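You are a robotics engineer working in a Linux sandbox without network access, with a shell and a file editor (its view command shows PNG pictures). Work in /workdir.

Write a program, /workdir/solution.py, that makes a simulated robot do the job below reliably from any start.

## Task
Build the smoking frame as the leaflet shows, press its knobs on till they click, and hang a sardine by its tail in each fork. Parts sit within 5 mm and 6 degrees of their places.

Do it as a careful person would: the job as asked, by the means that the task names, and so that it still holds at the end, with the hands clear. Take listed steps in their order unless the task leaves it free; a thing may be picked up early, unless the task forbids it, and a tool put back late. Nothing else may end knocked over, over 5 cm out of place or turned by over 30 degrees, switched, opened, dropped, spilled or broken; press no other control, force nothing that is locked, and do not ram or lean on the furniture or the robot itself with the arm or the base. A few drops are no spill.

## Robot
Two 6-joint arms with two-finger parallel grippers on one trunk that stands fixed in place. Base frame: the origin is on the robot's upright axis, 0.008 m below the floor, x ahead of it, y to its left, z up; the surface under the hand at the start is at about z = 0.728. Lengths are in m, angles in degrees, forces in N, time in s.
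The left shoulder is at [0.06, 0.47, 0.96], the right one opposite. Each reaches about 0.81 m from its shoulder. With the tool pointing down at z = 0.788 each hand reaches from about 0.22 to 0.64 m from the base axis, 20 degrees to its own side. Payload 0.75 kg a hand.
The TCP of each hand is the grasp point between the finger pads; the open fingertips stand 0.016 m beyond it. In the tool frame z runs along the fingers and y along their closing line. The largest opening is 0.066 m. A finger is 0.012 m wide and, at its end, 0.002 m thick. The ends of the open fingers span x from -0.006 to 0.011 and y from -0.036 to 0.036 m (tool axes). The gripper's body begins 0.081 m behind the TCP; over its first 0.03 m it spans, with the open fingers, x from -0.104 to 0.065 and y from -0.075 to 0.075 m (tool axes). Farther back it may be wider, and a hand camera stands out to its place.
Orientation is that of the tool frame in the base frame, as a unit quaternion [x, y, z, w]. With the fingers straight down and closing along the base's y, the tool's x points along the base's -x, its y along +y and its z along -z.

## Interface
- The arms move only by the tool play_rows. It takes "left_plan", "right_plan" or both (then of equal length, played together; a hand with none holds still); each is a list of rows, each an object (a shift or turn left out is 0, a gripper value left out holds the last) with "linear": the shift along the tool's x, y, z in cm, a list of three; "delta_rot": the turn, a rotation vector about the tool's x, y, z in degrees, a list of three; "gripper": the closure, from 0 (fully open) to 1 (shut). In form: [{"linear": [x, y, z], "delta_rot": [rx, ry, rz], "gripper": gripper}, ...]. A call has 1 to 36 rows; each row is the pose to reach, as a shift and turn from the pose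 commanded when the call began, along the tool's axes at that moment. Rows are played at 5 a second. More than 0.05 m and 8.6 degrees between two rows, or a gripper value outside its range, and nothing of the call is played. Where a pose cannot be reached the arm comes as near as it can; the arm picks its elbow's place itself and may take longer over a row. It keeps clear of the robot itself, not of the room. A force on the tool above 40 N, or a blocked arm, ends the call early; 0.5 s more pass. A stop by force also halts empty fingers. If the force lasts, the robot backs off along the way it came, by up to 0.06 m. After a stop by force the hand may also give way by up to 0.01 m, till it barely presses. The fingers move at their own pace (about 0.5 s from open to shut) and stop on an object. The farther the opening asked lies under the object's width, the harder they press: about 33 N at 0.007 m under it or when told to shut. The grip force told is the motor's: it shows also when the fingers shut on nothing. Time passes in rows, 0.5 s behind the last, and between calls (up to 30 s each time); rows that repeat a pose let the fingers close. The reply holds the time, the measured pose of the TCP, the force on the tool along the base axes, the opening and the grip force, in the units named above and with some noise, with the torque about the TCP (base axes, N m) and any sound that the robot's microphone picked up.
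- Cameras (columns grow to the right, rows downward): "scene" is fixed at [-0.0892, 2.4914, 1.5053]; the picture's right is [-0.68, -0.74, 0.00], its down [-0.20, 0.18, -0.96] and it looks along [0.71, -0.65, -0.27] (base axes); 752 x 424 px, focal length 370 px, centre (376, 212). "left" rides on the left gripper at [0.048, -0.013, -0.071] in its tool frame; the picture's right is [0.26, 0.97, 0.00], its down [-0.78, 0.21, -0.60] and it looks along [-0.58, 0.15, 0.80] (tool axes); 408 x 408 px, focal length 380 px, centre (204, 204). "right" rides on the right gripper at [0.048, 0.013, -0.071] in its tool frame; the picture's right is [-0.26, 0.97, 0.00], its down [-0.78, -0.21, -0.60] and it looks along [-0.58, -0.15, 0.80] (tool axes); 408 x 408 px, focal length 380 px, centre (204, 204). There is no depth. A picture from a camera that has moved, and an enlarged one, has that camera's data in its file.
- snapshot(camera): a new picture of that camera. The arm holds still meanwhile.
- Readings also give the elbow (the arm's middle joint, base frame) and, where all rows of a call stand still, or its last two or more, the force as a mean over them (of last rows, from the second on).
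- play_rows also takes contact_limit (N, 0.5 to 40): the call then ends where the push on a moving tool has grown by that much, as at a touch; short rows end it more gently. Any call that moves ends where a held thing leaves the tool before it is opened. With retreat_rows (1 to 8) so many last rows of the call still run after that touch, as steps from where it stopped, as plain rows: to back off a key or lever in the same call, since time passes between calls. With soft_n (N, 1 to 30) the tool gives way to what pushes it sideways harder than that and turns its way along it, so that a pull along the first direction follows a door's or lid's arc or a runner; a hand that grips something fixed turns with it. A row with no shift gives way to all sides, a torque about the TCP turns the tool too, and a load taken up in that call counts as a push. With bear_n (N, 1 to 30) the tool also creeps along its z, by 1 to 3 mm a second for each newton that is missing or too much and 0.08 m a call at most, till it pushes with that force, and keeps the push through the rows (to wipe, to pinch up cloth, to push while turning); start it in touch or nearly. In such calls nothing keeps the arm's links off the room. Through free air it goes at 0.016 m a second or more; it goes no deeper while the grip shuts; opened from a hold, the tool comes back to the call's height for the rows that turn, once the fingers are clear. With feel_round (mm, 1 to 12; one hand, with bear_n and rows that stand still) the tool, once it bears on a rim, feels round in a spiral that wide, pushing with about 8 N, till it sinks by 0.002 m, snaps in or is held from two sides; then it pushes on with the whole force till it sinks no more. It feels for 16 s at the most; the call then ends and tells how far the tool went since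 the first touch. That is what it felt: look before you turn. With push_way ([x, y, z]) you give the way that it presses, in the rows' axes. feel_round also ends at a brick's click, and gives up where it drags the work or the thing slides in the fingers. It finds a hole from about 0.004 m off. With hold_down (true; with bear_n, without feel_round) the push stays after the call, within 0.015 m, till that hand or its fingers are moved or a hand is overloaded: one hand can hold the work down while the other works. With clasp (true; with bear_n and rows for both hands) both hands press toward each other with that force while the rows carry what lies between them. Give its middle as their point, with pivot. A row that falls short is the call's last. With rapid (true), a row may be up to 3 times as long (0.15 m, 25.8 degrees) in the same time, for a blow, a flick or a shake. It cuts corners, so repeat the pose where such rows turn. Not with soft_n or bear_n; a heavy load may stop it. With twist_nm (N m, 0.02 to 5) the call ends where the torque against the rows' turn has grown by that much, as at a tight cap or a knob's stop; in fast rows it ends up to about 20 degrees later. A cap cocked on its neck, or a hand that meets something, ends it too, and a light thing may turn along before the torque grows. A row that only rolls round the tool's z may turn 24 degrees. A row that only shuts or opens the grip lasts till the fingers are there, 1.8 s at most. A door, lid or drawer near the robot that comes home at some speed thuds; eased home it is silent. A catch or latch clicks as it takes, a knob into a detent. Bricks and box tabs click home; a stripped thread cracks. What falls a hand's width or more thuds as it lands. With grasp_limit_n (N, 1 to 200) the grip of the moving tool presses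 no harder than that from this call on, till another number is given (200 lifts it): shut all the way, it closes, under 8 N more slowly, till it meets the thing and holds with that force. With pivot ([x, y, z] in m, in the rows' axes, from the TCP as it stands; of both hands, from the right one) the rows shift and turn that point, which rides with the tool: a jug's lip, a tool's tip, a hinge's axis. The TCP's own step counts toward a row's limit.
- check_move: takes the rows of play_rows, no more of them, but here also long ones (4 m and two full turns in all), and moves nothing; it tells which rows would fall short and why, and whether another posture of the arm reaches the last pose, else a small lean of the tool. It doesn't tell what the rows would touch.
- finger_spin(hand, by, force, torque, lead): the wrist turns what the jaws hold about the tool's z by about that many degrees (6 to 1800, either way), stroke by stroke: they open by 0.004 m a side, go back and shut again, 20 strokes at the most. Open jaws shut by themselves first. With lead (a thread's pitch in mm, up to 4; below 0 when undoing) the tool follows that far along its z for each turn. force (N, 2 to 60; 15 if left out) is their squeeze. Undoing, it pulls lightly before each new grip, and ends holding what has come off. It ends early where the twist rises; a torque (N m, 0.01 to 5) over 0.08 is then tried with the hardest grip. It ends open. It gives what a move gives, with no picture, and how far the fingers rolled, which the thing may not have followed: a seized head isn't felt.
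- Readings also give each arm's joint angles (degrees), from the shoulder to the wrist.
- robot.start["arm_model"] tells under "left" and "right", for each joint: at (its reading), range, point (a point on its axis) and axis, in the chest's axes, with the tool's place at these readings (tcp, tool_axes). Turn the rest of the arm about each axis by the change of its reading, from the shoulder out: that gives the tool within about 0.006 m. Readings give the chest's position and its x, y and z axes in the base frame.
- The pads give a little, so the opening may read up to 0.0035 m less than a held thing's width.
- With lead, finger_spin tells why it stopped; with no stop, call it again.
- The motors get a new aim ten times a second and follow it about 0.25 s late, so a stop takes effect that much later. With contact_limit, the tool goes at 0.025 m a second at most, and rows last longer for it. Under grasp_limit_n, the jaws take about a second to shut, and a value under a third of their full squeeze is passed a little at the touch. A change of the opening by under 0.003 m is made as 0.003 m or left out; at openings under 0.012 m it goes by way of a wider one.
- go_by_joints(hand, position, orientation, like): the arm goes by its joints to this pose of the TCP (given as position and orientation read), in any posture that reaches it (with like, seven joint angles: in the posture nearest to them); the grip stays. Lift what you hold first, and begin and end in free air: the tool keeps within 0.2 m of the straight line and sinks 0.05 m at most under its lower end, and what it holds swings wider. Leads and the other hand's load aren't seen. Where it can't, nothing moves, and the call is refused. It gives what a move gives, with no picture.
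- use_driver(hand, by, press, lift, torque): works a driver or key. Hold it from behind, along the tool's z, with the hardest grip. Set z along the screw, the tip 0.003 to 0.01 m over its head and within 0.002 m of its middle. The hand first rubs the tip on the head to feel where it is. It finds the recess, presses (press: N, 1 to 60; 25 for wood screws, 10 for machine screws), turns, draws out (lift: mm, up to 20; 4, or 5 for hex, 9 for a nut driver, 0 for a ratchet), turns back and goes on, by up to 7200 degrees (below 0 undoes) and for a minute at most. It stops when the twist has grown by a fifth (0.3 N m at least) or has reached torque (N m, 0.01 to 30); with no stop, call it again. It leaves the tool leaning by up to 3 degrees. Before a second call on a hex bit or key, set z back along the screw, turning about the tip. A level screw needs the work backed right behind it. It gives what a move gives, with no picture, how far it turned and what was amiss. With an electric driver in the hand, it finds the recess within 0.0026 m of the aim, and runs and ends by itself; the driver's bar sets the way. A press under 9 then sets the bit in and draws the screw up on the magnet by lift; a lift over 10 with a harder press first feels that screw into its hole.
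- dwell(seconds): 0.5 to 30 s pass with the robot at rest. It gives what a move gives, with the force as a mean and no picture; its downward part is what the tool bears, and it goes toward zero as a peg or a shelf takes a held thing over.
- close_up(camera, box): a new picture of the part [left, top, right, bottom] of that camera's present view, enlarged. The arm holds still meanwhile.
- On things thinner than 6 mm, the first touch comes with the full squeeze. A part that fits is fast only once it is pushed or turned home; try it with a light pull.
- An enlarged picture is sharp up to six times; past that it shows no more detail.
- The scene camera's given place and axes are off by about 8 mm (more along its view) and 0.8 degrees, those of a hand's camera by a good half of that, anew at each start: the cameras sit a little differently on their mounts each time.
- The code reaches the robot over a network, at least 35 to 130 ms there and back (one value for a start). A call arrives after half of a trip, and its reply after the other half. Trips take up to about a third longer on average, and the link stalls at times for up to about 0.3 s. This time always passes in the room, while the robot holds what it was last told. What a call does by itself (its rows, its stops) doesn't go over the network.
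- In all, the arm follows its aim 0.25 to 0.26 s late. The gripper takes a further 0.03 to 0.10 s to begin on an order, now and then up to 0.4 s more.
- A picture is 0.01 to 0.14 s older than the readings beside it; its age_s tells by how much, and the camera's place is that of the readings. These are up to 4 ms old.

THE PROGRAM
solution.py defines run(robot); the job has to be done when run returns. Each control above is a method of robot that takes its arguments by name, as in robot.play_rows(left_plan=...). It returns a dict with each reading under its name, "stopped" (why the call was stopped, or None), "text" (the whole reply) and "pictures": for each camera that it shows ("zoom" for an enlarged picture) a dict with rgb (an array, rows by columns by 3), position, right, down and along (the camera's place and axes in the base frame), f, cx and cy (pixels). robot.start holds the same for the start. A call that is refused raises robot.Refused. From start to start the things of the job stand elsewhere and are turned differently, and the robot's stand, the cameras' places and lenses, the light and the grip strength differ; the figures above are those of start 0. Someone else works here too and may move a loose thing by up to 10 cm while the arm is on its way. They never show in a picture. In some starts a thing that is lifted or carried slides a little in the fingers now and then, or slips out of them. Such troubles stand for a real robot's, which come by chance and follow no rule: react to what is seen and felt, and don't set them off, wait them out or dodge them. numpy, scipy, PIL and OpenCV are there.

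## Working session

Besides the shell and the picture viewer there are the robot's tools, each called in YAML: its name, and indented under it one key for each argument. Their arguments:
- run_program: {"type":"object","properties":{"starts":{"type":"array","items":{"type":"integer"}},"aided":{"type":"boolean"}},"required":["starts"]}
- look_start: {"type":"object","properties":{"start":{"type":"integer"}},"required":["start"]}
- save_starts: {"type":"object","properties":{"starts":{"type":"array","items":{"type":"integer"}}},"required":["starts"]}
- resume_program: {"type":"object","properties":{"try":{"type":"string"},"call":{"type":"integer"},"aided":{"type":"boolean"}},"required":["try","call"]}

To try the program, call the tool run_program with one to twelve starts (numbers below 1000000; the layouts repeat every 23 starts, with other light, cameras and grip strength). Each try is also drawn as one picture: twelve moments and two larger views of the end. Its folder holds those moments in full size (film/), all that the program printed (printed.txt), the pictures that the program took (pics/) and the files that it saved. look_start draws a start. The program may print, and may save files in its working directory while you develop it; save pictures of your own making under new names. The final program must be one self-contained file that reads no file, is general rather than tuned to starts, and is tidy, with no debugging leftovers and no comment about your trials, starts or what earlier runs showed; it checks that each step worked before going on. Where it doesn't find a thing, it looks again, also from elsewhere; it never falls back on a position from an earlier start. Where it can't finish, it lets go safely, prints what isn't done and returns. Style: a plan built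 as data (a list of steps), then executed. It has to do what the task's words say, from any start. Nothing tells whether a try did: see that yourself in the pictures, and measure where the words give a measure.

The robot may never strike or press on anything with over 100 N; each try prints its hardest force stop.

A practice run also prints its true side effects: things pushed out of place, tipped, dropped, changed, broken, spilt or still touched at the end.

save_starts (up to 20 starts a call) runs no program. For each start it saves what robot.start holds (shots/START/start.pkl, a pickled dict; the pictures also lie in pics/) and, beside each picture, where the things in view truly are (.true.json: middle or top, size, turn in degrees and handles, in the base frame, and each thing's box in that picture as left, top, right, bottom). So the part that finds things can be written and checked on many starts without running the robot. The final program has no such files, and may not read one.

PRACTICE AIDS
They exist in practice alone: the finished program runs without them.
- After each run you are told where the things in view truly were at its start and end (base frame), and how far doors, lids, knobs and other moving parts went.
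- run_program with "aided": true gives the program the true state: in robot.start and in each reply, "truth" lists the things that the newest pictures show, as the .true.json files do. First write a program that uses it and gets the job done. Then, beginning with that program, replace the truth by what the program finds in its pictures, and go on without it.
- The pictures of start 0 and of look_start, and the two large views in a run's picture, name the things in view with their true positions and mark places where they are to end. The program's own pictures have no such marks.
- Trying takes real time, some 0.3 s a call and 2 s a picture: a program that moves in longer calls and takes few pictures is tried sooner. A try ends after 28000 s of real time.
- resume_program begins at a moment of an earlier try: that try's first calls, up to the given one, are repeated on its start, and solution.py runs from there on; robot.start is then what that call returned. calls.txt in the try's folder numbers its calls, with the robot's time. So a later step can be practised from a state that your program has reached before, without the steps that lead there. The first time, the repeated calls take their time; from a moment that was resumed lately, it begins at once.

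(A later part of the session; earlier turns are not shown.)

```bash
cd /workdir && cat src/g_eyes.py src/b_vision.py
```

```text
class Eyes(Lookout):
    """Close looks at things that are known roughly."""

    def screens(self, arm, without=()):
        """The shapes, with their poses, that may hide something from this arm's camera."""
        other = self.room.other(arm)
        fingers = [(FINGERS[side], other.tool @ pose((0, side * other.width / 2, 0))) for side in FINGERS]
        things = [(t.kind.shape, t.pose) for t in self.room.things if t not in without and t.kind.shape.solids]
        return [(HAND, other.tool)] + fingers + things

    def stands(self, arm, subjects, spots, rises, used):
        """Two postures, other than the used ones, from which the camera sees the spots from ways well apart."""
        middles = np.array([spot.mean(0) for spot in spots])
        probes, owners = [], []
        for thing, spot in itertools.product(subjects, spots):
            points = apply(thing.pose, thing.kind.shape.outline(apply(inv(thing.pose), arm.kin.shoulder))[0])
            points = points[norm(points - spot.mean(0)) < 0.6 * norm(spot - spot.mean(0)).max()]
            if len(points):
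                probes.append(self.rng.choice(points, 20))
                owners += [thing] * 20
        probes, target, other = np.vstack(probes), middles.mean(0), self.room.other(arm)
        screens = [(shape, inv(T), np.array([T is not thing.pose for thing in owners])) for shape, T in self.screens(arm)]
        links = self.room.balls(other, other.q, other.width)[len(Room.GRIPPER):]

        def merit(camera):
            eye = camera[:3, 3]
            hidden = ~arm.lens.shows(apply(inv(camera), probes))
            hidden |= (cdist(np.linspace(eye, target, 20), links[:, :3]) < links[:, 3] + 0.01).any()
            for shape, T, foreign in screens:
                hidden |= shape.hides(apply(T, eye), apply(T, probes), MM) & foreign
            hidden = hidden.reshape(-1, 20).mean(1)
            framed = arm.lens.shows(apply(inv(camera), np.vstack(spots))).mean()
            rise = np.arcsin(unit(eye - middles)[:, 2]) / DEG
            astray = np.abs(rise - np.clip(rise, *rises)).max() / 15
            return 2 * framed - 3 * (hidden.mean() + hidden.max()) - 2 * norm(eye - middles).max() - astray

        far = max(0.55, norm(target - arm.kin.shoulder) - 0.3)
        postures = [arm.q] * int(arm.steady(arm.q)) + self.viewpoints(arm, target, (0.2, far), rises[1], rises[0], 120)
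        if not postures:
            raise Trouble(f"the {arm.side} arm has nowhere to look from")
        cameras, postures = np.array([arm.kin.forward(q) @ arm.mount() for q in postures]), np.array(postures)
        merits = np.array([merit(camera) for camera in cameras])
        for picture in used:
            merits -= 0.5 * np.exp(-(norm(cameras[:, :3, 3] - picture.camera[:3, 3]) / 0.08) ** 2)
        ways = unit(cameras[:, :3, 3] - middles[:, None])
        apart = np.sqrt(np.clip(1 - (ways @ ways.transpose(0, 2, 1)) ** 2, 0, 0.75)).min(0)
        first = merits - 0.25 * np.abs(postures - arm.q).max(1)
        pairs = first[:, None] + merits + 4 * apart - 0.25 * cdist(postures, postures, "chebyshev")
        return list(postures[list(np.unravel_index(pairs.argmax(), pairs.shape))])

    def photograph(self, arm, subjects, spots, rises, used=()):
        """A close picture of each spot from each of two new stands."""
        for attempt in range(3):
            pictures = []
            try:
                for q in self.stands(arm, subjects, spots, rises, used):
                    if np.abs(q - arm.q).max() > DEG:
                        self.travel(arm, q)
                    pictures += [arm.close_up(spot) for spot in spots]
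                return pictures
            except Trouble:
                if attempt == 2:
                    raise

    def measure(self, pictures, thing, frame, sigma, least=0.45):
        """Update a thing's pose from pictures, within about sigma in a frame; returns the fit."""
        screens = self.screens(pictures[0].arm, thing.members)
        fit = Fit(thing.kind.shape, pictures, thing.pose, frame, sigma, screens)
        if fit.score < 0.6:
            wide = Fit(thing.kind.shape, pictures, thing.pose, frame, np.minimum(5 * vec(*sigma), 20), screens)
            fit = wide if wide.score > max(fit.score + 0.1, 0.45) else fit
        if fit.score < least:
            raise Lost(thing)
        thing.pose = fit.pose
        return fit


class Finder(Eyes):
    """Finds things whose places are not known."""

    # How many there are of each kind, and how high above the table they are kept (mm).
    STOCK = {BOARD: (2, 0), BAR: (1, 14), TROUGH: (2, 0), SARDINE: (6, 5), CRADLE: (2, 0), POST: (2, 10), KNOB: (2, 0)}

    def mark_out(self, pictures):
        """Find the mat and the leaflet's stand on it; whatever lies well beyond the mat is kept clear of."""
        room, chart = self.room, Chart((0.15, -1.1), (1.1, 1.1), 0.005)
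        plain = chart.plain(pictures, room.table)
        labels, _ = ndimage.label(ndimage.binary_opening(plain < -0.5, iterations=3))
        green = labels == 1 + np.argmax(np.bincount(labels.ravel())[1:])
        centre, size, angle = cv2.minAreaRect(chart.xy[green].astype(np.float32))
        mat, half = flat_pose(*centre, room.table, angle * DEG), vec(*size) / 2 / MM
        room.mat = bundle([block(mat, (*-half, -999), (*half, 999))])
        (_, right), (far, left) = chart.xy[green].min(0) / MM - 100, chart.xy[green].max(0) / MM + 100
        room.unknown = room.unseen(left, 2000) + room.unseen(-2000, right) + room.unseen(right, left, far)
        plain[chart.distances(room.mat, room.table) > 0] = -1
        plain[chart.distances(bundle(room.all(BASE)[0].blocks()), room.table) < 0.01] = -1
        (x, y, yaw), = chart.patches(np.sign(plain - 0.8), vec(0.21, 0.095), 1)
        room.things.append(Thing(LEAFLET, flat_pose(x, y, room.table, yaw)))

    def examine(self, kind, where, pictures, without):
        """The score of a thing near this pose in the pictures, and the thing; a slim one is tried both ways round."""
        middle = Thing(kind, where).middle
        views = sorted(pictures, key=lambda p: -sharpness(p, p.camera, apply(where, kind.balls[:, :3])).mean())[:5]
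        screens = [(t.kind.shape, t.pose) for t in self.room.things if t.kind.shape.solids and t not in without]
        fits = []
        for turn in (0, math.pi) if kind in (POST, SARDINE) else (0,):
            guess, sigma = turned(where, EZ * turn, middle), (4, 4, 4) + kind.sway
            if kind is SARDINE and any(board.covers(apply(guess, -0.02 * EX)) for board in self.room.all(BOARD)):
                guess, sigma = flat_pose(*guess[:2, 3], self.room.table + 19 * MM, yaw_of(guess)), (4, 4, 0.5, 1, 0.5, 3)
            fits.append(Fit(kind.shape, views, guess, pose(middle, guess[:3, :3]), sigma, screens))
        best = max(fits, key=lambda fit: fit.score)
        return best.score, Thing(kind, best.pose)

    def inspect(self, thing, without):
        """Close pictures of a doubtful thing."""
        arm = min(self.arms, key=lambda arm: norm(arm.kin.shoulder - thing.middle) + 0.3 * bool(arm.held))
        self.park(self.room.other(arm))
        return self.photograph(arm, [thing], [thing.extent()], (45, 90))

    def search(self, kind, rests, chart, pictures, count, least, without=(), anywhere=False):
        """Up to so many things of a kind, not known yet, that rest so above the table and have the least score."""
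        room = self.room
        rivals = [t for t in room.things if t not in without and (t.kind not in (BOARD, CRADLE, REST) or t.kind is kind)]
        allowed = chart.distances(room.mat, room.table) < -0.012
        if not anywhere:
            allowed &= chart.distances(bundle(b for t in rivals for b in t.blocks()), room.table + 0.007) > 0.012
        guesses = [where for rest in rests for where in chart.matches(pictures, kind, shifted(rest, room.table * EZ), allowed, count + 2)]
        if kind is POST:
            guesses += [cradle.pose @ offset(x, 0, 10) @ POST.rests[0] for cradle in room.all(CRADLE) for x in both_ways(12.5)]
        found, spare_looks = [], 2
        for score, thing in sorted((self.examine(kind, where, pictures, without) for where in guesses), key=lambda pair: -pair[0]):
            inside = np.mean(distances(bundle(b for t in rivals + found for b in t.blocks()), thing.balls()[:, :3]) < 0)
            if score > 0.35: print('   ', kind.name, round(score, 2), round(inside, 2), thing.middle)  # DEBUG
            if score > 0.25 and inside < 0.2 and len(found) < count and spare_looks:
                if score < 0.55:
                    score, thing = self.examine(kind, thing.pose, self.inspect(thing, without), without)
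                    print('     inspected', round(score, 2), thing.middle)  # DEBUG
                if score > least:
                    found.append(thing)
                else:
                    spare_looks -= 1
        return found

    def take_stock(self, chart, pictures, least):
        """Add the things that the pictures show; True if none is missing."""
        room = self.room
        for kind, (count, height) in self.STOCK.items():
            if len(room.all(kind)) < count:
                room.things += self.search(kind, [offset(z=height) @ kind.rests[0]], chart, pictures, count - len(room.all(kind)), least)
        for bar in room.all(BAR)[len(room.all(REST)):]:
            room.things.append(Thing(REST, flat_pose(*bar.pose[:2, 3], room.table, yaw_of(bar.pose))))
        return all(len(room.all(kind)) == count for kind, (count, _) in self.STOCK.items())

    def survey(self):
        """Find everything on the table, with new looks for what is missing; returns the frame's base."""
        room = self.room
        base = Thing(BASE, self.calibrate())
        room.things.append(base)
        low, high = (0.2, base.pose[1, 3] - 0.68), (0.88, base.pose[1, 3] + 0.68)
        pictures = self.album[2:]
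        for least in (0.5, 0.46, 0.42):
            pictures += self.sweep(Chart(low, high, 0.03).points(room.table).reshape(-1, 3), 18)
            if room.mat is None:
                self.mark_out(pictures)
            if self.take_stock(Chart(low, high, 0.003), pictures, least):
                break
        return base

    def relocate(self, thing):
        """Look for a thing round where it was last, farther and farther out."""
        room, kind = self.room, thing.kind
        rests = [offset(z=height) @ rest for height in sorted({0, self.STOCK.get(kind, (1, 0))[1]}) for rest in kind.rests]
        reach = np.ptp(thing.extent(0), axis=0).max() / 2
        for radius, views, least in ((0.11, 5, 0.52), (0.25, 9, 0.48), (1.2, 20, 0.44)):
            low = np.maximum(thing.middle[:2] - radius - reach, (0.18, -0.9))
            high = np.minimum(thing.middle[:2] + radius + reach, (1.0, 1.0))
            points = Chart(low, high, 0.03).points(room.table).reshape(-1, 3)
            pictures = self.sweep(points[(distances(room.mat, points) < 0) & (cdist(points[:, :2], thing.balls()[:, :2]).min(1) < radius)], views)
            found = self.search(kind, rests, Chart(low, high, 0.003), pictures, 1, least, thing.members, anywhere=radius < 1)
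            if found:
                thing.pose = found[0].pose
                return
        raise Lost(thing)


# ---------------------------------------------------------------------------
# Vision: shapes are fitted to the edges in pictures
# ---------------------------------------------------------------------------

class Shape:
    """A rigid thing as sharp edges, round bodies and convex solids; built in millimetres."""

    def __init__(self):
        self.edges = np.zeros((0, 6))
        self.rounds = np.zeros((0, 13))
        self.solids = []

    def path(self, corners, closed=False):
        corners = np.array(corners, float)
        for a, b in zip(corners, np.roll(corners, -1, 0) if closed else corners[1:]):
            n = max(1, round(norm(b - a)))
            step = np.tile((b - a) / n, (n, 1))
            middles = a + step * (np.arange(n)[:, None] + 0.5)
            self.edges = np.vstack([self.edges, np.hstack([middles, step]) * MM])

    def solid(self, corners):
        corners = np.array(corners, float).reshape(-1, 3) * MM
        hull = ConvexHull(corners)
        self.solids.append((corners[hull.vertices], np.unique(hull.equations.round(6), axis=0)))

    def box(self, low, high):
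        self.solid(list(itertools.product(*zip(low, high))))

    @staticmethod
    def circle(centre, radius, axis=EZ, count=48):
        R = axes_zy(axis, EY if abs(unit(axis)[1]) < 0.9 else EX)
        t = np.arange(count)[:, None] * 2 * math.pi / count
        return np.asarray(centre, float) + radius * (np.cos(t) * R[:, 0] + np.sin(t) * R[:, 1])

    def ring(self, centre, radius, axis=EZ):
        self.path(self.circle(centre, radius, axis), closed=True)

    def cone(self, a, b, radius_a, radius_b, flat=1.0):
        """A round body from a to b; flat squeezes it along z."""
        a, b = vec(*a), vec(*b)
        R = axes_zy(b - a, EY if abs(unit(b - a)[1]) < 0.9 else EX)
        u, v = R[:, 0] * flat, R[:, 1]
        n = max(1, round(norm(b - a)))
        t = (np.arange(n)[:, None] + 0.5) / n
        r = radius_a + t * (radius_b - radius_a)
        rows = np.hstack([a + t * (b - a), r * u, r * v, np.tile((b - a) / n, (n, 1))]) * MM
        self.rounds = np.vstack([self.rounds, np.hstack([rows, (radius_b - radius_a) / n / r])])
        t = np.arange(10)[:, None] * math.pi / 5
        rim = np.cos(t) * u + np.sin(t) * v
        self.solid([a + radius_a * rim, b + radius_b * rim])

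    def turned(self, profile, rings, at=(0, 0)):
        """A body turned about z from its radii and heights; rings names the corners that show as edges."""
        for (radius_a, a), (radius_b, b) in zip(profile, profile[1:]):
            if a != b:
                self.cone((*at, a), (*at, b), radius_a, radius_b)
        for k in rings:
            self.ring((*at, profile[k][1]), profile[k][0])

    def add(self, other, T):
        """Take in another shape that stands in this pose."""
        def moved(rows):
            ways = rows[:, 3:].reshape(-1, rows.shape[1] // 3 - 1, 3) @ T[:3, :3].T
            return np.hstack([apply(T, rows[:, :3]), *ways.swapaxes(0, 1)])
        self.edges = np.vstack([self.edges, moved(other.edges)])
        self.rounds = np.vstack([self.rounds, np.hstack([moved(other.rounds[:, :12]), other.rounds[:, 12:]])])
        self.solids += [(apply(T, corners), planes @ inv(T)) for corners, planes in other.solids]

    def outline(self, eye):
        """Points and steps along all edges and silhouettes, as seen from the eye."""
        c, u, v, step, growth = np.split(self.rounds, [3, 6, 9, 12], axis=1)
        a, b, w = (((eye - c) * d).sum(1) / (d * d).sum(1) for d in (u, v, step))
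        cosine = (1 + growth[:, 0] * w) / np.maximum(np.hypot(a, b), 1e-9)
        parts = [self.edges]
        for side in (1, -1):
            t = (np.arctan2(b, a) + side * np.arccos(np.clip(cosine, -1, 1)))[:, None]
< truncated lines 264-273 >
...    toward = unit(corners.mean(0) - eye)
            if (rays @ toward).max() < (unit(corners - eye) @ toward).min() - 0.002:
                continue
            start = planes[:, :3] @ eye + planes[:, 3] - margin
            rate = (points - eye) @ planes[:, :3].T + 1e-12
            t = -start / rate
            enter = np.where(rate < 0, t, 0).max(1)
            leave = np.where(rate > 0, t, 1).min(1)
            hidden |= np.maximum(enter, 0) < np.minimum(leave, 1)
        return hidden


def edge_filter(angle):
    """The slope across an edge whose normal has this angle, smoothed along the edge."""
    v, u = np.mgrid[-5:6, -5:6]
    across, along = u * math.cos(angle) + v * math.sin(angle), v * math.cos(angle) - u * math.sin(angle)
    kernel = across * np.exp(-0.5 * ((across / 0.7) ** 2 + (along / 2.0) ** 2))
    return (kernel / (kernel * across).sum()).astype(np.float32)


EDGE_FILTERS = [edge_filter(k * math.pi / 12) for k in range(12)]


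class Picture:
    """A picture with its lens, its camera's estimated pose and what stands in the way in it."""

    def __init__(self, data, camera):
        self.rgb = np.asarray(data["rgb"])
        self.f = data["f"]
        self.centre = vec(data["cx"], data["cy"]) - 0.5
        self.size = vec(*self.rgb.shape[1::-1])
        self.camera, self.wobble = camera, 0.11 * DEG
        self.screens, self.opening = [], None
        self.smooth = cv2.GaussianBlur(self.rgb.astype(np.float32), (0, 0), 0.7)

    def pixels(self, points):
        """Where points given in the camera's frame show."""
        return points[..., :2] / np.maximum(points[..., 2:], 1e-4) * self.f + self.centre

    def project(self, points):
        return self.pixels(apply(inv(self.camera), points))

    def rays(self, pixels):
        flat = (np.asarray(pixels, float) - self.centre) / self.f
        return np.concatenate([flat, np.ones_like(flat[..., :1])], -1) @ self.camera[:3, :3].T

    def on_plane(self, pixels, z):
        rays = self.rays(pixels)
        return self.camera[:3, 3] + rays * (z - self.camera[2, 3]) / rays[..., 2:]

    def inside(self, pixels, border=3):
        return np.all((pixels >= border) & (pixels <= self.size - 1 - border), axis=-1)

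    def sample(self, pixels, image=None):
        image = self.smooth if image is None else image
        grid = pixels.astype(np.float32).reshape(len(pixels), -1, 2)
        values = cv2.remap(image, grid, None, cv2.INTER_LINEAR, borderMode=cv2.BORDER_REPLICATE)
        return values.reshape(pixels.shape[:-1] + image.shape[2:])

    def open_view(self):
        """1 where neither the fingers nor anything else known stands before the camera."""
        mask = np.ones(self.rgb.shape[:2], np.float32)
        for shape, T, _ in self.screens:
            for corners, _ in shape.solids:
                seen = apply(T, corners)
                if seen[:, 2].max() > 0.01:
                    pixels = self.pixels(np.maximum(seen, (-9, -9, 0.005)))
                    cv2.fillConvexPoly(mask, cv2.convexHull(pixels.round().astype(np.int32)), 0)
        return cv2.erode(mask, np.ones((11, 11)))

    def shows(self, points):
        """Which points, given in the camera's frame, lie in the open part of the view."""
        if self.opening is None:
            self.opening = self.open_view()
        pixels = self.pixels(points)
        return self.inside(pixels) & (points[..., 2] > 0.03) & (self.sample(pixels, self.opening) > 0.99)

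    def swing(self, point, shift):
        """The turn about the camera that moves a point in its frame by so many pixels."""
        return rot(np.cross(unit(point), unit(point / point[2] + np.r_[shift, 0] / self.f)))

    def faint(self):
        """The slope of the faintest edge that stands out of this picture's grain."""
        slope = norm(cv2.filter2D(self.smooth, -1, EDGE_FILTERS[0]))
        return max(2.0, 4.0 * np.median(slope[self.smooth.max(2) > np.percentile(self.smooth.max(2), 50) - 1]))

    def ridges(self):
        """For twelve directions of a normal, how clearly an edge runs through each pixel (0 to 255)."""
        slope = [norm(cv2.filter2D(self.smooth, -1, kernel)) for kernel in EDGE_FILTERS]
        ridges = []
        for k, here in enumerate(slope):
            u, v = math.cos(k * math.pi / 12), math.sin(k * math.pi / 12)
            beside = [cv2.warpAffine(here, np.array([[1, 0, s * u], [0, 1, s * v]]), here.shape[::-1]) for s in (1, -1)]
            clear = np.maximum(here - 1.5 * slope[k - 6], 0) * (here >= np.maximum(*beside))
            ridges.append(255 * clear ** 2 / (clear ** 2 + self.faint ** 2))
        return np.array(ridges, np.uint8)

    def edge_maps(self, blur):
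        """The ridges, spread over so many pixels (0 to 1)."""
        disc = cv2.getStructuringElement(cv2.MORPH_ELLIPSE, (2 * blur + 1,) * 2)
        return np.array([cv2.GaussianBlur(cv2.dilate(r, disc), (0, 0), 0.6 * blur) for r in self.ridges], np.float32) / 255


class Sighting:
    """A shape in a picture; place(x) is its pose in the camera's frame for the unknowns x."""

    def __init__(self, picture, shape, place, others=()):
        self.picture, self.shape, self.place = picture, shape, place
        self.screens = picture.screens + [(other, inv(picture.camera) @ T, 0.6 * MM) for other, T in others]

    def pick(self, x, spacing=3.0):
        """Choose evenly spaced visible points of the outline."""
        picture, T = self.picture, self.place(x)
        points, steps = self.shape.outline(inv(T)[:3, 3])
        seen = apply(T, points)
        at = picture.pixels(seen)
        along = picture.pixels(apply(T, points + steps)) - at
        length = norm(along) * (picture.inside(at) & (seen[:, 2] > 0.02))
        spacing = max(spacing, length.sum() / 900)
        keep = np.flatnonzero(np.diff(np.floor(np.cumsum(length) / spacing), prepend=0) > 0)
        for shape, S, margin in [(self.shape, T, -0.2 * MM)] + self.screens:
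            if len(keep):
                keep = keep[~shape.hides(inv(S)[:3, 3], apply(inv(S), seen[keep]), margin)]
        self.points, self.at, self.along = points[keep], at[keep], unit(along[keep])
        self.normal = self.along[:, ::-1] * (1, -1)

    def measure(self, x, reach):
        """Find the edges that cross the outline's normals within reach pixels."""
        self.pick(x)
        if not len(self.points):
            self.offsets = self.strength = np.zeros((0, 1))
            return
        s = np.arange(-reach - 1, reach + 1.1, 0.5)
        grid = (self.at[:, None, None] + s[None, :, None, None] * self.normal[:, None, None]
                + vec(-2.6, -1.3, 0, 1.3, 2.6)[None, None, :, None] * self.along[:, None, None])
        colours = self.picture.sample(grid)
        profile = colours.mean(2)
        slope = norm(profile[:, 2:] - profile[:, :-2])
        sideways = norm(colours[:, 2:-2, 3:].mean(2) - colours[:, 2:-2, :2].mean(2)) / 4
        before, here, after = slope[:, :-2], slope[:, 1:-1], slope[:, 2:]
        clear = np.maximum(here - sideways, 0) * ((here >= before) & (here > after))
        strength = clear ** 2 / (clear ** 2 + (1.3 * self.picture.faint) ** 2)
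        offsets = s[2:-2] + 0.25 * np.clip((after - before) / (2 * here - before - after + 1e-6), -1, 1)
        best = np.argsort(-strength, axis=1)[:, :6]
        self.offsets = np.take_along_axis(offsets, best, 1)
        self.strength = np.take_along_axis(strength, best, 1)

    def directions(self):
        """Which of the twelve edge maps belongs to each point."""
        return np.round(np.arctan2(self.normal[:, 1], self.normal[:, 0]) * 12 / math.pi).astype(int) % 12

    def travel(self, x):
        """How far each point has moved along its normal since it was picked."""
        return ((self.picture.pixels(apply(self.place(x), self.points)) - self.at) * self.normal).sum(1)

    def support(self, x, width=1.0):
        """For each point, how well an edge of the picture agrees with it (0 to 1)."""
        miss = self.offsets - self.travel(x)[:, None]
        return (self.strength * np.exp(-0.5 * (miss / width) ** 2)).max(1)


def slide(sightings, x, reach, blur=2):
    """The shift in pixels that best lays the outlines of one picture on its edges, and its score."""
    maps = sightings[0].picture.edge_maps(blur)
    height, width = maps.shape[1:]
    total, count = np.zeros((2 * reach + 1,) * 2, np.float32), 0
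    for s in sightings:
        s.pick(x, 2.0 + blur)
        bins = s.directions()
        for (u, v), k in zip(np.round(s.at).astype(int) - reach, bins):
            patch = maps[k, max(v, 0):min(v + len(total), height), max(u, 0):min(u + len(total), width)]
            total[max(-v, 0):max(-v, 0) + patch.shape[0], max(-u, 0):max(-u, 0) + patch.shape[1]] += patch
        count += len(bins)
    v, u = np.unravel_index(total.argmax(), total.shape)
    return vec(u - reach, v - reach), total.max() / max(count, 1)


def refine(sightings, x, sigma, widths=(4, 2.5, 1.5, 1.0, 0.7)):
    """Pull the outlines onto the nearest edges; the unknowns are expected within sigma of zero."""
    x, sigma = np.array(x, float), np.asarray(sigma, float)
    for width in widths:
        for s in sightings:
            s.measure(x, int(2.5 * width + 2))
        rates = [slopes(s.travel, x, sigma) for s in sightings]
        for _ in range(4):
            H, g = np.eye(len(x)), -x / sigma
            for s, J in zip(sightings, rates):
                miss = s.offsets - s.travel(x)[:, None]
                odds = s.strength * np.exp(-0.5 * (miss / width) ** 2)
                share = odds / (odds.sum(1, keepdims=True) + 0.15) * 0.3 / width ** 2
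                H += J.T @ (J * share.sum(1)[:, None])
                g += J.T @ (share * miss).sum(1)
            x = x + np.linalg.solve(H, g) * sigma
    return x, H / np.outer(sigma, sigma)


class Fit:
    """Where pictures show a shape that is expected within sigma (mm, degrees, in a frame) of a guess.

    The unknowns are a twist in that frame and a slight turn of the camera at each of its stands.
    """

    def __init__(self, shape, pictures, guess, frame, sigma, others=()):
        self.frame, self.local, self.wobble = frame, inv(frame) @ guess, pictures[0].wobble
        self.sigma = np.maximum(sigma, 0.01) * np.repeat((MM, DEG), 3)
        first = [next(k for k, other in enumerate(pictures) if max(gap(other.camera, p.camera)) < 0.003) for p in pictures]
        self.stands = dict(zip(pictures, np.unique(first, return_inverse=True)[1]))
        self.sightings = [Sighting(p, shape, functools.partial(self.place, p, inv(p.camera)), others) for p in pictures]
        self.x = np.zeros(6 + 2 * len(set(first)))
        self.search()
        self.x, _ = refine(self.sightings, self.x, np.r_[self.sigma, np.full(len(self.x) - 6, self.wobble)], (2.0, 1.3, 0.9))
        self.pose = frame @ twist(self.x) @ self.local
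        agreed = [s.support(self.x, 1.5) for s in self.sightings]
        self.scores = [a.sum() / (len(a) + 10) for a in agreed]
        self.score = self.weakest(np.concatenate(agreed))

    def weakest(self, agreed):
        """The share of agreeing points among those that fix the shape along its worst direction."""
        across = np.vstack([unit(np.cross(s.picture.rays(s.at), s.picture.rays(s.at + s.along))) for s in self.sightings])
        shares = linalg.eigvalsh(across.T * agreed @ across + 2.4 * np.eye(3), across.T @ across + 3 * np.eye(3))
        return min(shares[0], agreed.sum() / (len(agreed) + 15))

    def turn(self, picture, x):
        k = 6 + 2 * self.stands[picture]
        return pose(rotation=rot((x[k], x[k + 1], 0)))

    def place(self, picture, to_camera, x):
        return self.turn(picture, x) @ to_camera @ self.frame @ twist(x) @ self.local

    def anchor(self, known):
        """Move the pictures' cameras so that the shape shows in its known pose; other things are then measured against it."""
        for picture in self.stands:
            picture.camera = known @ inv(self.pose) @ picture.camera @ inv(self.turn(picture, self.x))
            picture.wobble = 0.01 * DEG

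    def search(self, count=2500):
        """Sample twists from coarse to fine for the one that lays the outlines best on the edges."""
        rng, sigma = np.random.default_rng(0), self.sigma
        views, stiffness = [], np.zeros((6, 6))
        for s in self.sightings:
            s.pick(self.x)
            use = np.arange(0, len(s.points), 1 + len(s.points) // 160)
            if len(use) > 3:
                points = apply(self.local, s.points[use])
                views.append((s.picture, inv(s.picture.camera) @ self.frame, points, s.directions()[use]))
                J = slopes(lambda x: apply(twist(x), points).ravel(), np.zeros(6), sigma)
                stiffness += J.T @ J / len(points) / len(self.sightings)

        if not views:
            return

        def agreement(picture, edges, seen, directions):
            u, v = np.moveaxis(np.clip(picture.pixels(seen) + 0.5, 0, picture.size - 1).astype(int), -1, 0)
            return edges[directions, v, u].sum(1)

        samples = rng.normal(size=(2 * count, 6)) * rng.uniform(0.2, 1.8, (2 * count, 1))
        coarsest = np.clip(0.22 * math.sqrt(np.linalg.eigvalsh(stiffness)[-1]), 0.8 * MM, 4 * MM)
        for blur in np.geomspace(coarsest, 0.5 * MM, 3):
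            maps = [p.edge_maps(max(1, round(blur * p.f / apply(T, points)[:, 2].mean()))) for p, T, points, _ in views]
            stray = np.linalg.cholesky(np.linalg.inv(stiffness / blur ** 2 + 4 * np.eye(6)))
            for _ in range(3):
                turns = Rotation.from_rotvec(samples[:, 3:] * sigma[3:]).as_matrix()
                scores = -0.5 * (samples ** 2).sum(1)
                for (p, T, points, directions), edges in zip(views, maps):
                    seen = points @ (T[:3, :3] @ turns).transpose(0, 2, 1) + apply(T, samples[:, :3] * sigma[:3])[:, None]
                    scores += agreement(p, edges, seen, directions)
                elite = samples[np.argsort(-scores)[:count // 25]]
                steps = rng.normal(size=(count, 6)) * np.where(rng.random((count, 6)) < 0.12, 4, 0.6)
                samples = np.vstack([elite, np.repeat(elite, 25, 0) + steps @ stray.T])
        self.x[:6] = samples[0] * sigma
        wobbles = np.array(list(itertools.product(np.linspace(-3, 3, 25), repeat=2)))
        turns = Rotation.from_rotvec(np.pad(wobbles, ((0, 0), (0, 1))) * self.wobble).as_matrix()
        for stand in set(self.stands.values()):
            scores = -1.5 * (wobbles ** 2).sum(1)
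            for (p, T, points, directions), edges in zip(views, maps):
                if self.stands[p] == stand:
                    scores += agreement(p, edges, apply(T @ twist(self.x), points) @ turns.transpose(0, 2, 1), directions)
            self.x[6 + 2 * stand:8 + 2 * stand] = wobbles[scores.argmax()] * self.wobble
```

```bash
cd /workdir && cat src/f_survey.py; cat build.sh exp/none.py ed.py
```

```text
# ---------------------------------------------------------------------------
# Looking: calibration of both arms on the frame's base, and finding the things
# ---------------------------------------------------------------------------

def greenness(rgb):
    """1 on the table's green mat, 0 on grey, white and black things."""
    r, g, b = np.moveaxis(rgb, -1, 0)
    return np.clip(((2 * g - r - b) / (r + g + b + 20) - 0.08) / 0.1, 0, 1)


def sharpness(lens, camera, points):
    """How well a camera sees these points on the table, from 0 to 1."""
    rays = camera[:3, 3] - points
    over_trunk = points[..., 0] + rays[..., 0] * (Room.TRUNK_TOP - points[..., 2]) / rays[..., 2] > Room.TRUNK_FRONT
    steep_and_near = np.clip(rays[..., 2] / norm(rays), 0, 1) * np.minimum(0.42 / norm(rays), 1)
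    return lens.shows(apply(inv(camera), points)) * over_trunk * steep_and_near ** 2


class Chart:
    """A grid on the table, onto which pictures are projected."""

    WAYS = np.array([(math.cos(k * math.pi / 12), math.sin(k * math.pi / 12), 0) for k in range(12)])

    def __init__(self, low, high, cell):
        self.low, self.cell = vec(*low), cell
        self.xy = np.stack(np.meshgrid(*(np.arange(a, b, cell) for a, b in zip(low, high)), indexing="ij"), -1)

    def points(self, z):
        return np.dstack([self.xy, np.full(self.xy.shape[:2], z)])

    def distances(self, blocks, z):
        return distances(blocks, self.points(z).reshape(-1, 3)).reshape(self.xy.shape[:2])

    def at(self, values, xy):
        """The values of the cells nearest to these points."""
        cells = np.clip(np.round((xy - self.low) / self.cell).astype(int), 0, np.subtract(values.shape, 1))
        return values[cells[..., 0], cells[..., 1]]

    def plain(self, pictures, z):
        """On a plane, 1 where something covers the mat, -1 where the mat shows and 0 where unseen."""
        weights = [sharpness(p, p.camera, self.points(z)) for p in pictures]
        total = sum((1 - 2 * greenness(p.sample(p.project(self.points(z))))) * w for p, w in zip(pictures, weights))
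        return (total / (sum(weights) + 1e-3)).astype(np.float32)

    def patches(self, plain, half_size, count):
        """The places and turns of the likeliest rectangles of this size that have mat round them."""
        reach = math.ceil((norm(half_size) + 0.03) / self.cell)
        grid = np.stack(np.meshgrid(*[np.arange(-reach, reach + 1) * self.cell] * 2, indexing="ij"), -1)
        yaws, scores = np.arange(0, 180, 4) * DEG, []
        for yaw in yaws:
            out = (np.abs(grid @ rot(EZ * yaw)[:2, :2]) - half_size).max(2) / MM
            inner, outer = out < -3, (out > 6) & (out < 26)
            kernel = (inner / inner.sum() - outer / outer.sum()).astype(np.float32)
            scores.append(cv2.filter2D(plain, -1, kernel, borderType=cv2.BORDER_CONSTANT))
        return [(x, y, yaw) for _, x, y, yaw in self.peaks(np.max(scores, 0), yaws[np.argmax(scores, 0)], 0.06, count)]

    def peaks(self, scores, yaws, apart, count):
        """The highest scores, each with its place and its turn."""
        tops = np.argwhere(scores >= ndimage.maximum_filter(scores, 2 * round(apart / self.cell) + 1))
        tops = tops[np.argsort(-scores[tuple(tops.T)])[:count]]
        return [(scores[i, j], *self.xy[i, j], yaws[i, j]) for i, j in tops]

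    def matches(self, pictures, kind, rest, allowed, count):
        """The likeliest poses of a thing that rests so, turned, on an allowed cell."""
        eye = apply(inv(rest), 9 * EZ)
        points, steps = kind.shape.outline(eye)
        length = norm((steps @ rest[:3, :3].T)[:, :2]) * ~kind.shape.hides(eye, points)
        heights = apply(rest, points)[:, 2]
        length *= np.abs(heights - np.median(heights[length > 0])) < 0.012
        keep = np.searchsorted(np.cumsum(length), (np.arange(90) + 0.5) / 90 * length.sum())
        points, steps = apply(rest, points[keep]), steps[keep] @ rest[:3, :3].T
        inside = np.resize(apply(rest, kind.balls[:, :3]), (25, 3))
        z, radius = np.percentile(points[:, 2], 70), norm(points[:, :2]).max()
        edges, pad = self.edges(pictures, z), math.ceil(radius / self.cell) + 1
        layers = np.pad([*(edges - 0.6 * edges.mean(0)), 0.5 * self.plain(pictures, z)], ((0, 0), (pad, pad), (pad, pad)))
        rows, columns = self.xy.shape[:2]
        best, yaws = np.full((2, rows, columns), -1e9, np.float32)
        for yaw in np.arange(0, 2 * math.pi, 1.3 * self.cell / radius):
            ways = np.round((np.arctan2(steps[:, 1], steps[:, 0]) + yaw) * 12 / math.pi).astype(int) % 12
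            cells = np.round(np.vstack([points, inside]) @ rot(-EZ * yaw) / self.cell).astype(int) + pad
            total = np.zeros_like(best)
            for (i, j, _), k in itertools.zip_longest(cells, ways, fillvalue=12):
                total += layers[k, i:i + rows, j:j + columns]
            yaws[total > best] = yaw
            best = np.maximum(best, total)
        return [flat_pose(x, y, 0, yaw) @ rest for _, x, y, yaw in self.peaks(best - 100 * ~allowed, yaws, 0.012, count)]

    def edges(self, pictures, z):
        """For twelve ways on a plane, how much the pictures agree that an edge runs that way through each cell."""
        points = self.points(z)
        total, weights = np.zeros((12,) + points.shape[:2], np.float32), 0.15
        for p in pictures:
            weight = sharpness(p, p.camera, points)
            cells = np.nonzero(weight > 0.1)
            seen = apply(inv(p.camera), points[cells]).astype(np.float32)
            if len(seen):
                maps = p.edge_maps(max(1, round(0.7 * self.cell * p.f / np.median(seen[:, 2]))))
                u, v = (p.pixels(seen) + 0.5).astype(int).T
                for k, way in enumerate(self.WAYS @ p.camera[:3, :3]):
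                    du, dv = (way[:2] - seen[:, :2] * (way[2] / seen[:, 2:])).T
                    across = np.round(np.arctan2(-du, dv) * (12 / math.pi)).astype(int) % 12
                    total[k][cells] += weight[cells] * maps[across, v, u]
                weights = weights + weight * (weight > 0.1)
        return (total / weights).astype(np.float32)


class Lookout:
    PARKED = vec(-15, -35, 95, 0, 95, 0) * DEG
    JITTER = np.repeat((0.2 * MM, 0.04 * DEG), 3)
    VIEWS = 10

    def __init__(self, robot):
        self.robot = robot
        self.arms = [Arm(robot, "left"), Arm(robot, "right")]
        self.room = Room(self.arms)
        self.rng = np.random.default_rng(1)
        self.album = [arm.lens for arm in self.arms]

    def travel(self, arm, goal, insist=True):
        """Take the arm to a posture through free air; if need be, an idle other arm makes way."""
        way, other = Route(self.room, arm, goal).find(), self.room.other(arm)
        if way is None and insist and not other.bound_for:
            self.park(other, False)
            way = Route(self.room, arm, goal).find()
        if way is None:
            raise Trouble(f"no free way for the {arm.side} arm")
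        arm.go(way, None if arm.held else arm.OPEN)

    def park(self, arm, insist=True):
        if np.abs(arm.q - self.PARKED).max() > 10 * DEG:
            self.travel(arm, self.PARKED, insist)

    def viewpoints(self, arm, target, distances, steepest=90, flattest=40, count=150):
        """Free postures from which the camera sees the target above the fingers."""
        gauge, found = self.room.gauge(arm, floor=Room.CLUTTER), []
        for _ in range(count * 25):
            rise = math.asin(self.rng.uniform(math.sin(flattest * DEG), math.sin(steepest * DEG)))
            back = rot(EZ * self.rng.uniform(0, 2 * math.pi)) @ vec(math.cos(rise), 0, math.sin(rise))
            R = axes_zy(-back, self.rng.normal(size=3)) @ rot(-EX * 9 * DEG)
            tool = pose(target + back * self.rng.uniform(*distances), R) @ inv(arm.mount())
            for q in arm.kin.solutions(tool, 10 * DEG):
                if abs(q[4]) > 22 * DEG and abs(q[3]) < 110 * DEG and arm.steady(q) and gauge(self.room.balls(arm, q, arm.OPEN)).min() > 0.05:
                    found.append(q)
            if len(found) >= count:
                break
        return found

    def fit_fingers(self, arm):
        """Find how the camera sits on its mount from where the fingers show."""
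        pictures = [p for p in self.album if p.arm is arm]

        def sightings(shift):
            return [Sighting(p, FINGERS[side], lambda x, p=p, side=side: arm.finger_place(side, p.width, x + shift))
                    for p in pictures for side in FINGERS]

        for p in pictures:
            p.screens = []
        rim = np.array([(x, side * y, z) for side in (1, -1) for x, y, z in FINGER_INSIDE + FINGER_OUTSIDE]) * MM
        rim[:, 1] += np.repeat((0.5, -0.5), len(rim) // 2) * pictures[0].width
        sign = np.tile([1] * len(FINGER_INSIDE) + [-1] * len(FINGER_OUTSIDE), 2)
        light = np.log(np.max([p.smooth.max(2) for p in pictures], 0) + 10).clip(0, 4.7)
        shifts = np.array(list(itertools.product(np.arange(-14, 14.1, 1.0), repeat=3))) * MM
        pixels = pictures[0].pixels(apply(inv(arm.stated_mount), rim - shifts[:, None]))
        shift = np.r_[shifts[np.argmin(pictures[0].sample(pixels, light) @ sign)], 0, 0, 0]
        x, _ = refine(sightings(shift), np.zeros(6), arm.DOUBT[:6] * (1, 1, 1, 0.2, 0.2, 0.2), (6, 4, 2.5, 1.5, 1))
        arm.errors[:6] = x + shift
        for p in pictures:
            arm.register(p)

    def fit_base(self, picture, guess, reach):
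        """The base as this picture alone shows it, looked for within reach pixels of the guess."""
        start, fits = inv(picture.camera) @ guess, []
        for roll in np.arange(-(reach // 15), reach // 15 + 1) * 2.5 * DEG:
            T = pose(rotation=rot(unit(start[:3, 3]) * roll)) @ start
            shift, _ = slide([Sighting(picture, BASE.shape, lambda x: T)], None, reach)
            T = pose(rotation=picture.swing(T[:3, 3], shift)) @ T
            fit = Sighting(picture, BASE.shape, lambda x, T=T: T @ twist(x))
            fit.x, _ = refine([fit], np.zeros(6), np.repeat((0.01, 0.04), 3) * min(1, reach / 20),
                              (4, 2.5, 1.5, 1.0, 0.7)[2 * (reach < 6):])
            fit.agreed = fit.support(fit.x, 0.7)
            fit.score = fit.agreed.sum() / (len(fit.agreed) + 40)
            fit.found = picture.camera @ fit.place(fit.x)
            fits.append(fit)
        return max(fits, key=lambda fit: fit.score)

    def spot_base(self, picture):
        """The best fit of the base among the plate-sized patches on the mat in one picture."""
        chart = Chart((0.15, -1.0), (1.0, 1.0), 0.005)
        plain = chart.plain([picture], self.room.table + PLATE_TOP * MM)
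        fits = [self.fit_base(picture, flat_pose(x, y, self.room.table, yaw + flip), 15)
                for x, y, yaw in chart.patches(plain, vec(0.21, 0.055), 3) for flip in (0, math.pi)]
        return max(fits, key=lambda fit: fit.score)

    @staticmethod
    def discord(fit):
        """A function that tells, in six sigmas, how far errors and a base's place are from a fit."""
        p, use = fit.picture, np.flatnonzero(fit.agreed > 0.4)[::2]
        T = fit.place(fit.x)
        lands = p.pixels(apply(T, fit.points[use]))

        def misses(S):
            return ((p.pixels(apply(S, fit.points[use])) - lands) * fit.normal[use]).sum(1)
        ways, rates, _ = np.linalg.svd(slopes(lambda x: misses(twist(x) @ T), np.zeros(6), Lookout.JITTER), full_matrices=False)
        weights = (ways / np.hypot(rates, 1.0)).T
        return lambda x: weights @ misses(inv(p.arm.camera(p.motors, x[:-4])) @ flat_pose(*x[-4:]))

    def unknowns(self, arm):
        """Where the arm's errors and the base's place stand among all unknowns."""
        n = len(Arm.DOUBT)
        return np.r_[np.arange(n) + n * self.arms.index(arm), np.arange(4) + 2 * n]

    def adjust(self, fits, base):
        """Solve for both arms' errors and the base's place; returns it and the remaining doubt."""
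        doubt = np.r_[Arm.DOUBT, Arm.DOUBT, 0.05, 0.05, 0.015, 0.2]
        guess = np.r_[np.zeros(len(doubt) - 4), base[:2, 3], self.room.table, yaw_of(base)]
        x = np.r_[self.arms[0].errors, self.arms[1].errors, base[:3, 3], yaw_of(base)]
        tips = np.array([(4, 33, 15), (4, -33, 15)]) * MM
        terms = [(fit.picture.arm, self.discord(fit)) for fit in fits]
        terms += [(arm, lambda x, arm=arm: (apply(arm.mount(x) @ inv(arm.seen_mount), tips) - tips).ravel() / (0.3 * MM))
                  for arm in self.arms]
        for _ in range(6):
            rates = [slopes(term, x[self.unknowns(arm)], doubt[self.unknowns(arm)]) for arm, term in terms]
            misses = [term(x[self.unknowns(arm)]) for arm, term in terms]
            step = None
            for _ in range(6):
                H, g = np.eye(len(x)), (guess - x) / doubt
                for (arm, _), J, miss in zip(terms, rates, misses):
                    index = self.unknowns(arm)
                    trust = 1 if step is None else 1 / (1 + np.mean((miss + J @ step[index]) ** 2) / 4)
                    H[np.ix_(index, index)] += trust * J.T @ J
                    g[index] -= trust * J.T @ miss
                step = np.linalg.solve(H, g)
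            x = x + step * doubt
            if np.abs(step).max() < 0.3:
                break
        self.misses = [np.sqrt(np.mean(term(x[self.unknowns(arm)]) ** 2)) for arm, term in terms]  # DEBUG
        for arm in self.arms:
            arm.learn(x[self.unknowns(arm)][:-4])
        for picture in self.album:
            picture.arm.register(picture)
        return flat_pose(*x[-4:]), np.linalg.inv(H) * np.outer(doubt, doubt)

    def telling_view(self, arm, candidates, base, covariance):
        """The candidate posture whose picture of the base is least foreseeable, and by how many pixels."""
        index = self.unknowns(arm)
        spread = np.linalg.cholesky(covariance[np.ix_(index, index)])
        x, zero = np.r_[arm.errors, base[:3, 3], yaw_of(base)], np.zeros(len(index))
        lens, rated = arm.lens, []
        for k in self.rng.permutation(len(candidates))[:40]:
            q = candidates[k]

            def pixels(y):
                e = x + spread @ y
                return lens.pixels(apply(inv(arm.camera(q - x[6:12], e[:-4])) @ flat_pose(*e[-4:]), BASE.balls[:, :3])).ravel()
            J = slopes(pixels, zero, zero + 1)
            blur = math.sqrt(np.mean(np.sum(J ** 2, 1)))
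            gain = np.linalg.slogdet(np.eye(len(J)) + J @ J.T / 0.4 ** 2)[1]
            rated.append((gain - 0.4 * np.abs(q - arm.q).max(), k, blur))
        _, k, blur = max(rated)
        return candidates.pop(k), blur

    def find_base(self):
        """Look over the table from above till a picture shows the base well."""
        fits = []
        for y in (0.12, 0.4, -0.1, 0.25):
            for arm in self.arms:
                side = np.sign(arm.kin.shoulder[1])
                eye = vec(0.27, side * max(y, 0.2), self.room.table + 0.48)
                view = vec(0.56, side * y, self.room.table) - eye
                tool = pose(eye, axes_zy(view, EX) @ rot(-EX * 7 * DEG)) @ inv(arm.mount())
                self.travel(arm, arm.kin.nearest(tool, self.PARKED))
                self.album.append(arm.snapshot())
                self.fit_fingers(arm)
                fits.append(self.spot_base(self.album[-1]))
            best = max(fits, key=lambda fit: fit.score)
            if best.score > 0.55:
                break
        if best.score < 0.4:
            raise Trouble("the frame's base is not to be seen")
        return best

    def calibrate(self):
        """Look at the base from many postures, which shows the arms' errors and the table's height."""
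        fits = [self.find_base()]
        for arm in self.arms:
            arm.seen_mount = arm.mount()
        base, covariance = self.adjust(fits, flat_pose(*fits[0].found[:2, 3], self.room.table, yaw_of(fits[0].found)))
        for arm in sorted(self.arms, key=lambda a: a is not fits[0].picture.arm):
            self.park(self.room.other(arm))
            far = max(0.6, norm(base[:3, 3] - arm.kin.shoulder) - 0.25)
            candidates = self.viewpoints(arm, base[:3, 3], (0.3, far), flattest=20, count=300)
            candidates.sort(key=lambda q: -min(6, arm.lens.shows(apply(inv(arm.kin.forward(q) @ arm.mount()) @ base, BASE.balls[:, :3])).sum()))
            del candidates[120:]
            for _ in range(min(self.VIEWS, len(candidates))):
                q, blur = self.telling_view(arm, candidates, base, covariance)
                try:
                    self.travel(arm, q)
                except Trouble:
                    continue
                self.album.append(arm.snapshot())
                fit = self.fit_base(self.album[-1], base, int(np.clip(3 * blur, 8, 75)))
                if fit.score > 0.45:
                    fits.append(fit)
                    base, covariance = self.adjust(fits, base)
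            self.fit_fingers(arm)
            arm.seen_mount = arm.mount()
            base, covariance = self.adjust(fits, base)
        fits = [self.fit_base(picture, base, 4) for picture in self.album[2:]]
        fits = [fit for fit in fits if fit.score > 0.45]
        base, _ = self.adjust(fits, base)
        print(np.round(self.misses, 1), base[:3, 3], yaw_of(base) / DEG)
        self.room.table = base[2, 3]
        return base

    def sweep(self, points, views):
        """Take pictures till these points on the table are each seen well two or three times."""
        wanted, pictures = np.full(len(points), 2.2), []
        for arm in self.arms:
            other = self.room.other(arm)
            own = norm(points - arm.kin.shoulder) < norm(points - other.kin.shoulder)
            if not (wanted * own).any():
                continue
            self.park(other)
            targets = points[self.rng.choice(np.flatnonzero(own), 30)]
            postures = [q for target in targets for q in self.viewpoints(arm, target, (0.33, 0.6), flattest=42, count=6)]
            seen = np.array([sharpness(arm.lens, arm.kin.forward(q) @ arm.mount(), points) for q in postures])
            for _ in range(min(len(postures), math.ceil(views * own.mean()))):
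                gains = np.minimum(seen, wanted) @ (wanted * (0.4 + own))
                k = np.argmax(gains / (1 + 0.08 * np.abs(np.array(postures) - arm.q).max(1)))
                if gains[k] < 0.02 * len(points):
                    break
                with contextlib.suppress(Trouble):
                    self.travel(arm, postures[k])
                    pictures.append(arm.snapshot())
                    wanted = np.maximum(wanted - seen[k], 0)
                seen[k] = 0
        return pictures
#!/bin/bash
cd /workdir; cat src/[a-y]_*.py exp/truthlib.py exp/dbg.py $1 exp/harness.py > solution.py; python3 -m py_compile solution.py

def sub(f,a,b,n=1):
    import glob; f=glob.glob('/workdir/src/'+f+'_*.py')[0] if len(f)==1 else f
    s=open(f).read(); assert a in s,(f,a); open(f,'w').write(s.replace(a,b,n))
def cut(f,a,b,new):
    import glob; f=glob.glob('/workdir/src/'+f+'_*.py')[0] if len(f)==1 else f
    s=open(f).read(); i=s.index(a); j=s.index(b,i) if b else len(s); open(f,'w').write(s[:i]+new+s[j:])
```

```bash
cd /workdir && cat exp/dbg.py exp/truthlib.py; ls exp; cat exp/o.sh; cat exp/t31.py
```

```text
_measure=Eyes.measure
def measure(self,pictures,thing,frame,sigma,*a,**k):
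    before=thing.pose;n=self.robot.n
    rec=dict(fit=thing.kind.name,guess=before,frame=frame,sigma=sigma,pics=[p.n for p in pictures],wobble=pictures[0].wobble,cams=[p.camera for p in pictures],tools={a.side:(a.tool,a.width) for a in self.arms},things=[(t.kind.name,t.pose) for t in self.room.things if t not in thing.members],members=[(t.kind.name,t.pose) for t in thing.members])
    try: f=_measure(self,pictures,thing,frame,sigma,*a,**k)
    except Lost: self.robot.note(pose=None,**rec);print('    LOST',thing.kind.name,n);raise
    self.robot.note(pose=f.pose,score=f.score,places=[s.place(f.x) for s in f.sightings],**rec)
    print('    fit',n,thing.kind.name if thing.members[0] is thing else 'anchor',(f.x[:6]/np.repeat((MM,DEG),3)).round(1),round(f.score,2));return f
Eyes.measure=measure
_develop=Arm.develop
def develop(self,data):
    p=_develop(self,data);p.n=getattr(self.robot,'n',0);return p
Arm.develop=develop
_settle=Arm.settle
def settle(self,*a,**k):
    n=self.robot.n;r=_settle(self,*a,**k);print('    settle',self.robot.n-n,round(r,2));return r
Arm.settle=settle
_shut=Arm.shut
def shut(self,*a,**k):
    _shut(self,*a,**k);print('    shut',round(self.width/MM,1))
Arm.shut=shut
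_calibrate=Lookout.calibrate
def calibrate(self):
    base=_calibrate(self);self.robot.note(errors={a.side:a.errors for a in self.arms},base=base);return base
Lookout.calibrate=calibrate
_sweep=Lookout.sweep
def sweep(self,*a):
    ps=_sweep(self,*a);self.robot.note(sweep=[p.n for p in ps]);print('  sweep',len(ps),self.robot.n);return ps
Lookout.sweep=sweep
_attempt=Job.attempt
def state(J):
    R=J.room;ix=lambda t:R.things.index(t) if t else None
    J.eyes.robot.note(state=[(t.kind.name,t.pose,t.grip and tuple(t.grip)) for t in R.things],mat=R.mat,unknown=R.unknown,table=R.table,steps=[ix(s.thing) for s in J.frame.steps],
        arms={a.side:dict(errors=a.errors,aim=a.aim,command=a.command,command_known=a.command_known,band_shift=a.band_shift.copy(),motors=a.motors,width=a.width,held=ix(a.held)) for a in R.arms})
def attempt(self,step):
    state(self);_attempt(self,step)
Job.attempt=attempt
_clear=Job.clear_hands
def clear_hands(self):
    _clear(self);state(self);print('END',self.eyes.robot.n,'cpu',round(time.process_time()))
Job.clear_hands=clear_hands

NAMES={'frame base':BASE,'frame post':POST,'drip trough':TROUGH,'fork bar':BAR,'lock knob':KNOB,'brined sardine':SARDINE,'bar rest':REST,'post cradle':CRADLE,'brining board':BOARD,'leaflet':LEAFLET}
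def truth_thing(t,shift=0):
    k=NAMES.get(t['name'])
    if k is None: return None
    Y=flat_pose(*(vec(*t['centre'])+shift),t['yaw']*DEG)
    if k is POST: T=Y@pose(rotation=rot(-EX*t['tilt']*DEG))@pose((0,0,-.1175))
    elif k is BAR: T=Y@pose((0,.022,-.006))
    elif k is SARDINE: T=Y
    else: T=Y@pose((0,0,-t['size'][2]/2))
    return Thing(k,T)
calls.py
dbg.py
e1.py
e2.py
e3.py
e4.py
e5.py
e6.py
e7.py
e8.py
e9.py
grip.py
harness.py
hung.py
mini.py
none.py
o.sh
pic.py
refit.py
show.py
t20.py
t21.py
t22.py
t23.py
t24.py
t25.py
t26.py
t27.py
t28.py
t29.py
t30.py
t31.py
t32.py
t33.py
t34.py
t35.py
t36.py
t37.py
t38.py
t39.py
t40.py
t41.py
t42.py
t43.py
t44.py
t45.py
t46.py
t47.py
t48.py
top.py
tr.py
truthlib.py
v13.py
#!/bin/bash
# brief view of a run's output: o.sh run [from-pattern]
D=/workdir/runs/$1; [ -d $D ] || D=$(ls -d $D*); for d in $D; do echo "== $(basename $d)"; sed -n "/${2:-.}/,\$p" $d/out.txt | grep -vE "^    (settle|[a-z ]+ [01]\.[0-9]+ [01]\.)" | grep -vE "${3:-^$}" | sed 's/np.float64//; s/ mm along the frame//g; s/array//; s/  */ /g' | cut -c1-170; done
import os; os.environ['OMP_NUM_THREADS']='1';os.environ['OPENBLAS_NUM_THREADS']='1'
import sys; sys.path.insert(0,'/workdir')
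from off import *
exec(open('exp/truthlib.py').read())
LAY,BS=pickle.load(open('my/lay.pkl','rb'));KN={k.name:k for k in NAMES.values()}
log,pics=load('016')
def world(s):
    L=Lookout(Fake(log,pics));B=BS[s];R=L.room;R.table=B[2,3];R.unknown=[]
    R.things=[Thing(KN[n],B@T) for n,T in LAY[s%23] if n!='leaflet']
    b=[t.middle for t in R.all(BOARD)];bar=R.all(BAR)[0];M=flat_pose(*bar.pose[:2,3],R.table,yaw_of(bar.pose)+math.pi/2)
    R.mat=bundle([block(M,(-100,-600,-999),(600,600,999))])
    F=Frame();F.base=R.all(BASE)[0]
    return L,F,Planner(R)
class Dry(Job):
    def __init__(J,L,F,P): J.eyes,J.frame,J.planner,J.room=L,F,P,L.room;J.out='';J.c=None;J.trace=[]
    def slide(J,c,parts):
        T=c.thing.pose@c.grip.tool;ch=T@c.pick.way[-1]@inv(T)
        for p in parts: p.pose=ch@p.pose
        J.out+='D' if parts[0].kind is BASE else 'd';J.trace.append([Thing(t.kind,t.pose) for t in J.room.things])
    def take(J,c): J.c=c
def one(s,keep=None):
    L,F,P=world(s);R=L.room;out=[];t0=time.time();J=Dry(L,F,P)
    for st in F.steps:
        J.out='';J.c=None;things=[t for t in R.all(st.kind) if t not in F.whole()]
        try:
            for k in range(9):
                if not J.c: J.fetch(st)
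            if not J.c: raise Trouble()
            c=J.c;th=c.thing;p=P.putting(c.arm,st)(c.grip)
            out.append(J.out+(f'{c.arm.side[0]}{c.cost:.0f}' if p else 'rel'))
        except Trouble:
            if not things: out.append('---');continue
            th=things[0];pk=any(P.picks(a,t) for a in R.arms for t in things);pt=any(f(g) for f in[P.putting(a,st) for a in R.arms] for g in st.kind.grips)
            out.append(J.out+('REL' if pk and pt else 'PUT' if pk else 'PIK' if pt else 'NON'))
        st.thing=th;th.pose=st.seat(th)
    if keep is not None: keep+=J.trace
    B=F.base.pose
    return f'{s:3d} L{s%23:<2d} {BS[s][0,3]:.2f} {BS[s][1,3]:+.2f} {yaw_of(BS[s])/DEG:4.0f} '+' '.join(out)+(f' -> {B[0,3]:.2f} {B[1,3]:.2f} {yaw_of(B)/DEG:.0f}' if 'D' in ''.join(out) else '')+f' {time.time()-t0:.0f}s'
UNIQ=list({(s%23,round(BS[s][0,3]/.02),round(BS[s][1,3]/.02)):s for s in sorted(BS,reverse=True) if BS[s] is not None}.values())
if __name__=='__main__':
    import multiprocessing as mp
    ss=[int(a) for a in sys.argv[1:]] or sorted(UNIQ,key=lambda s:(s%23,s))
    with mp.Pool(2) as p:
        for r in p.imap(one,ss): print(r,flush=True)
```

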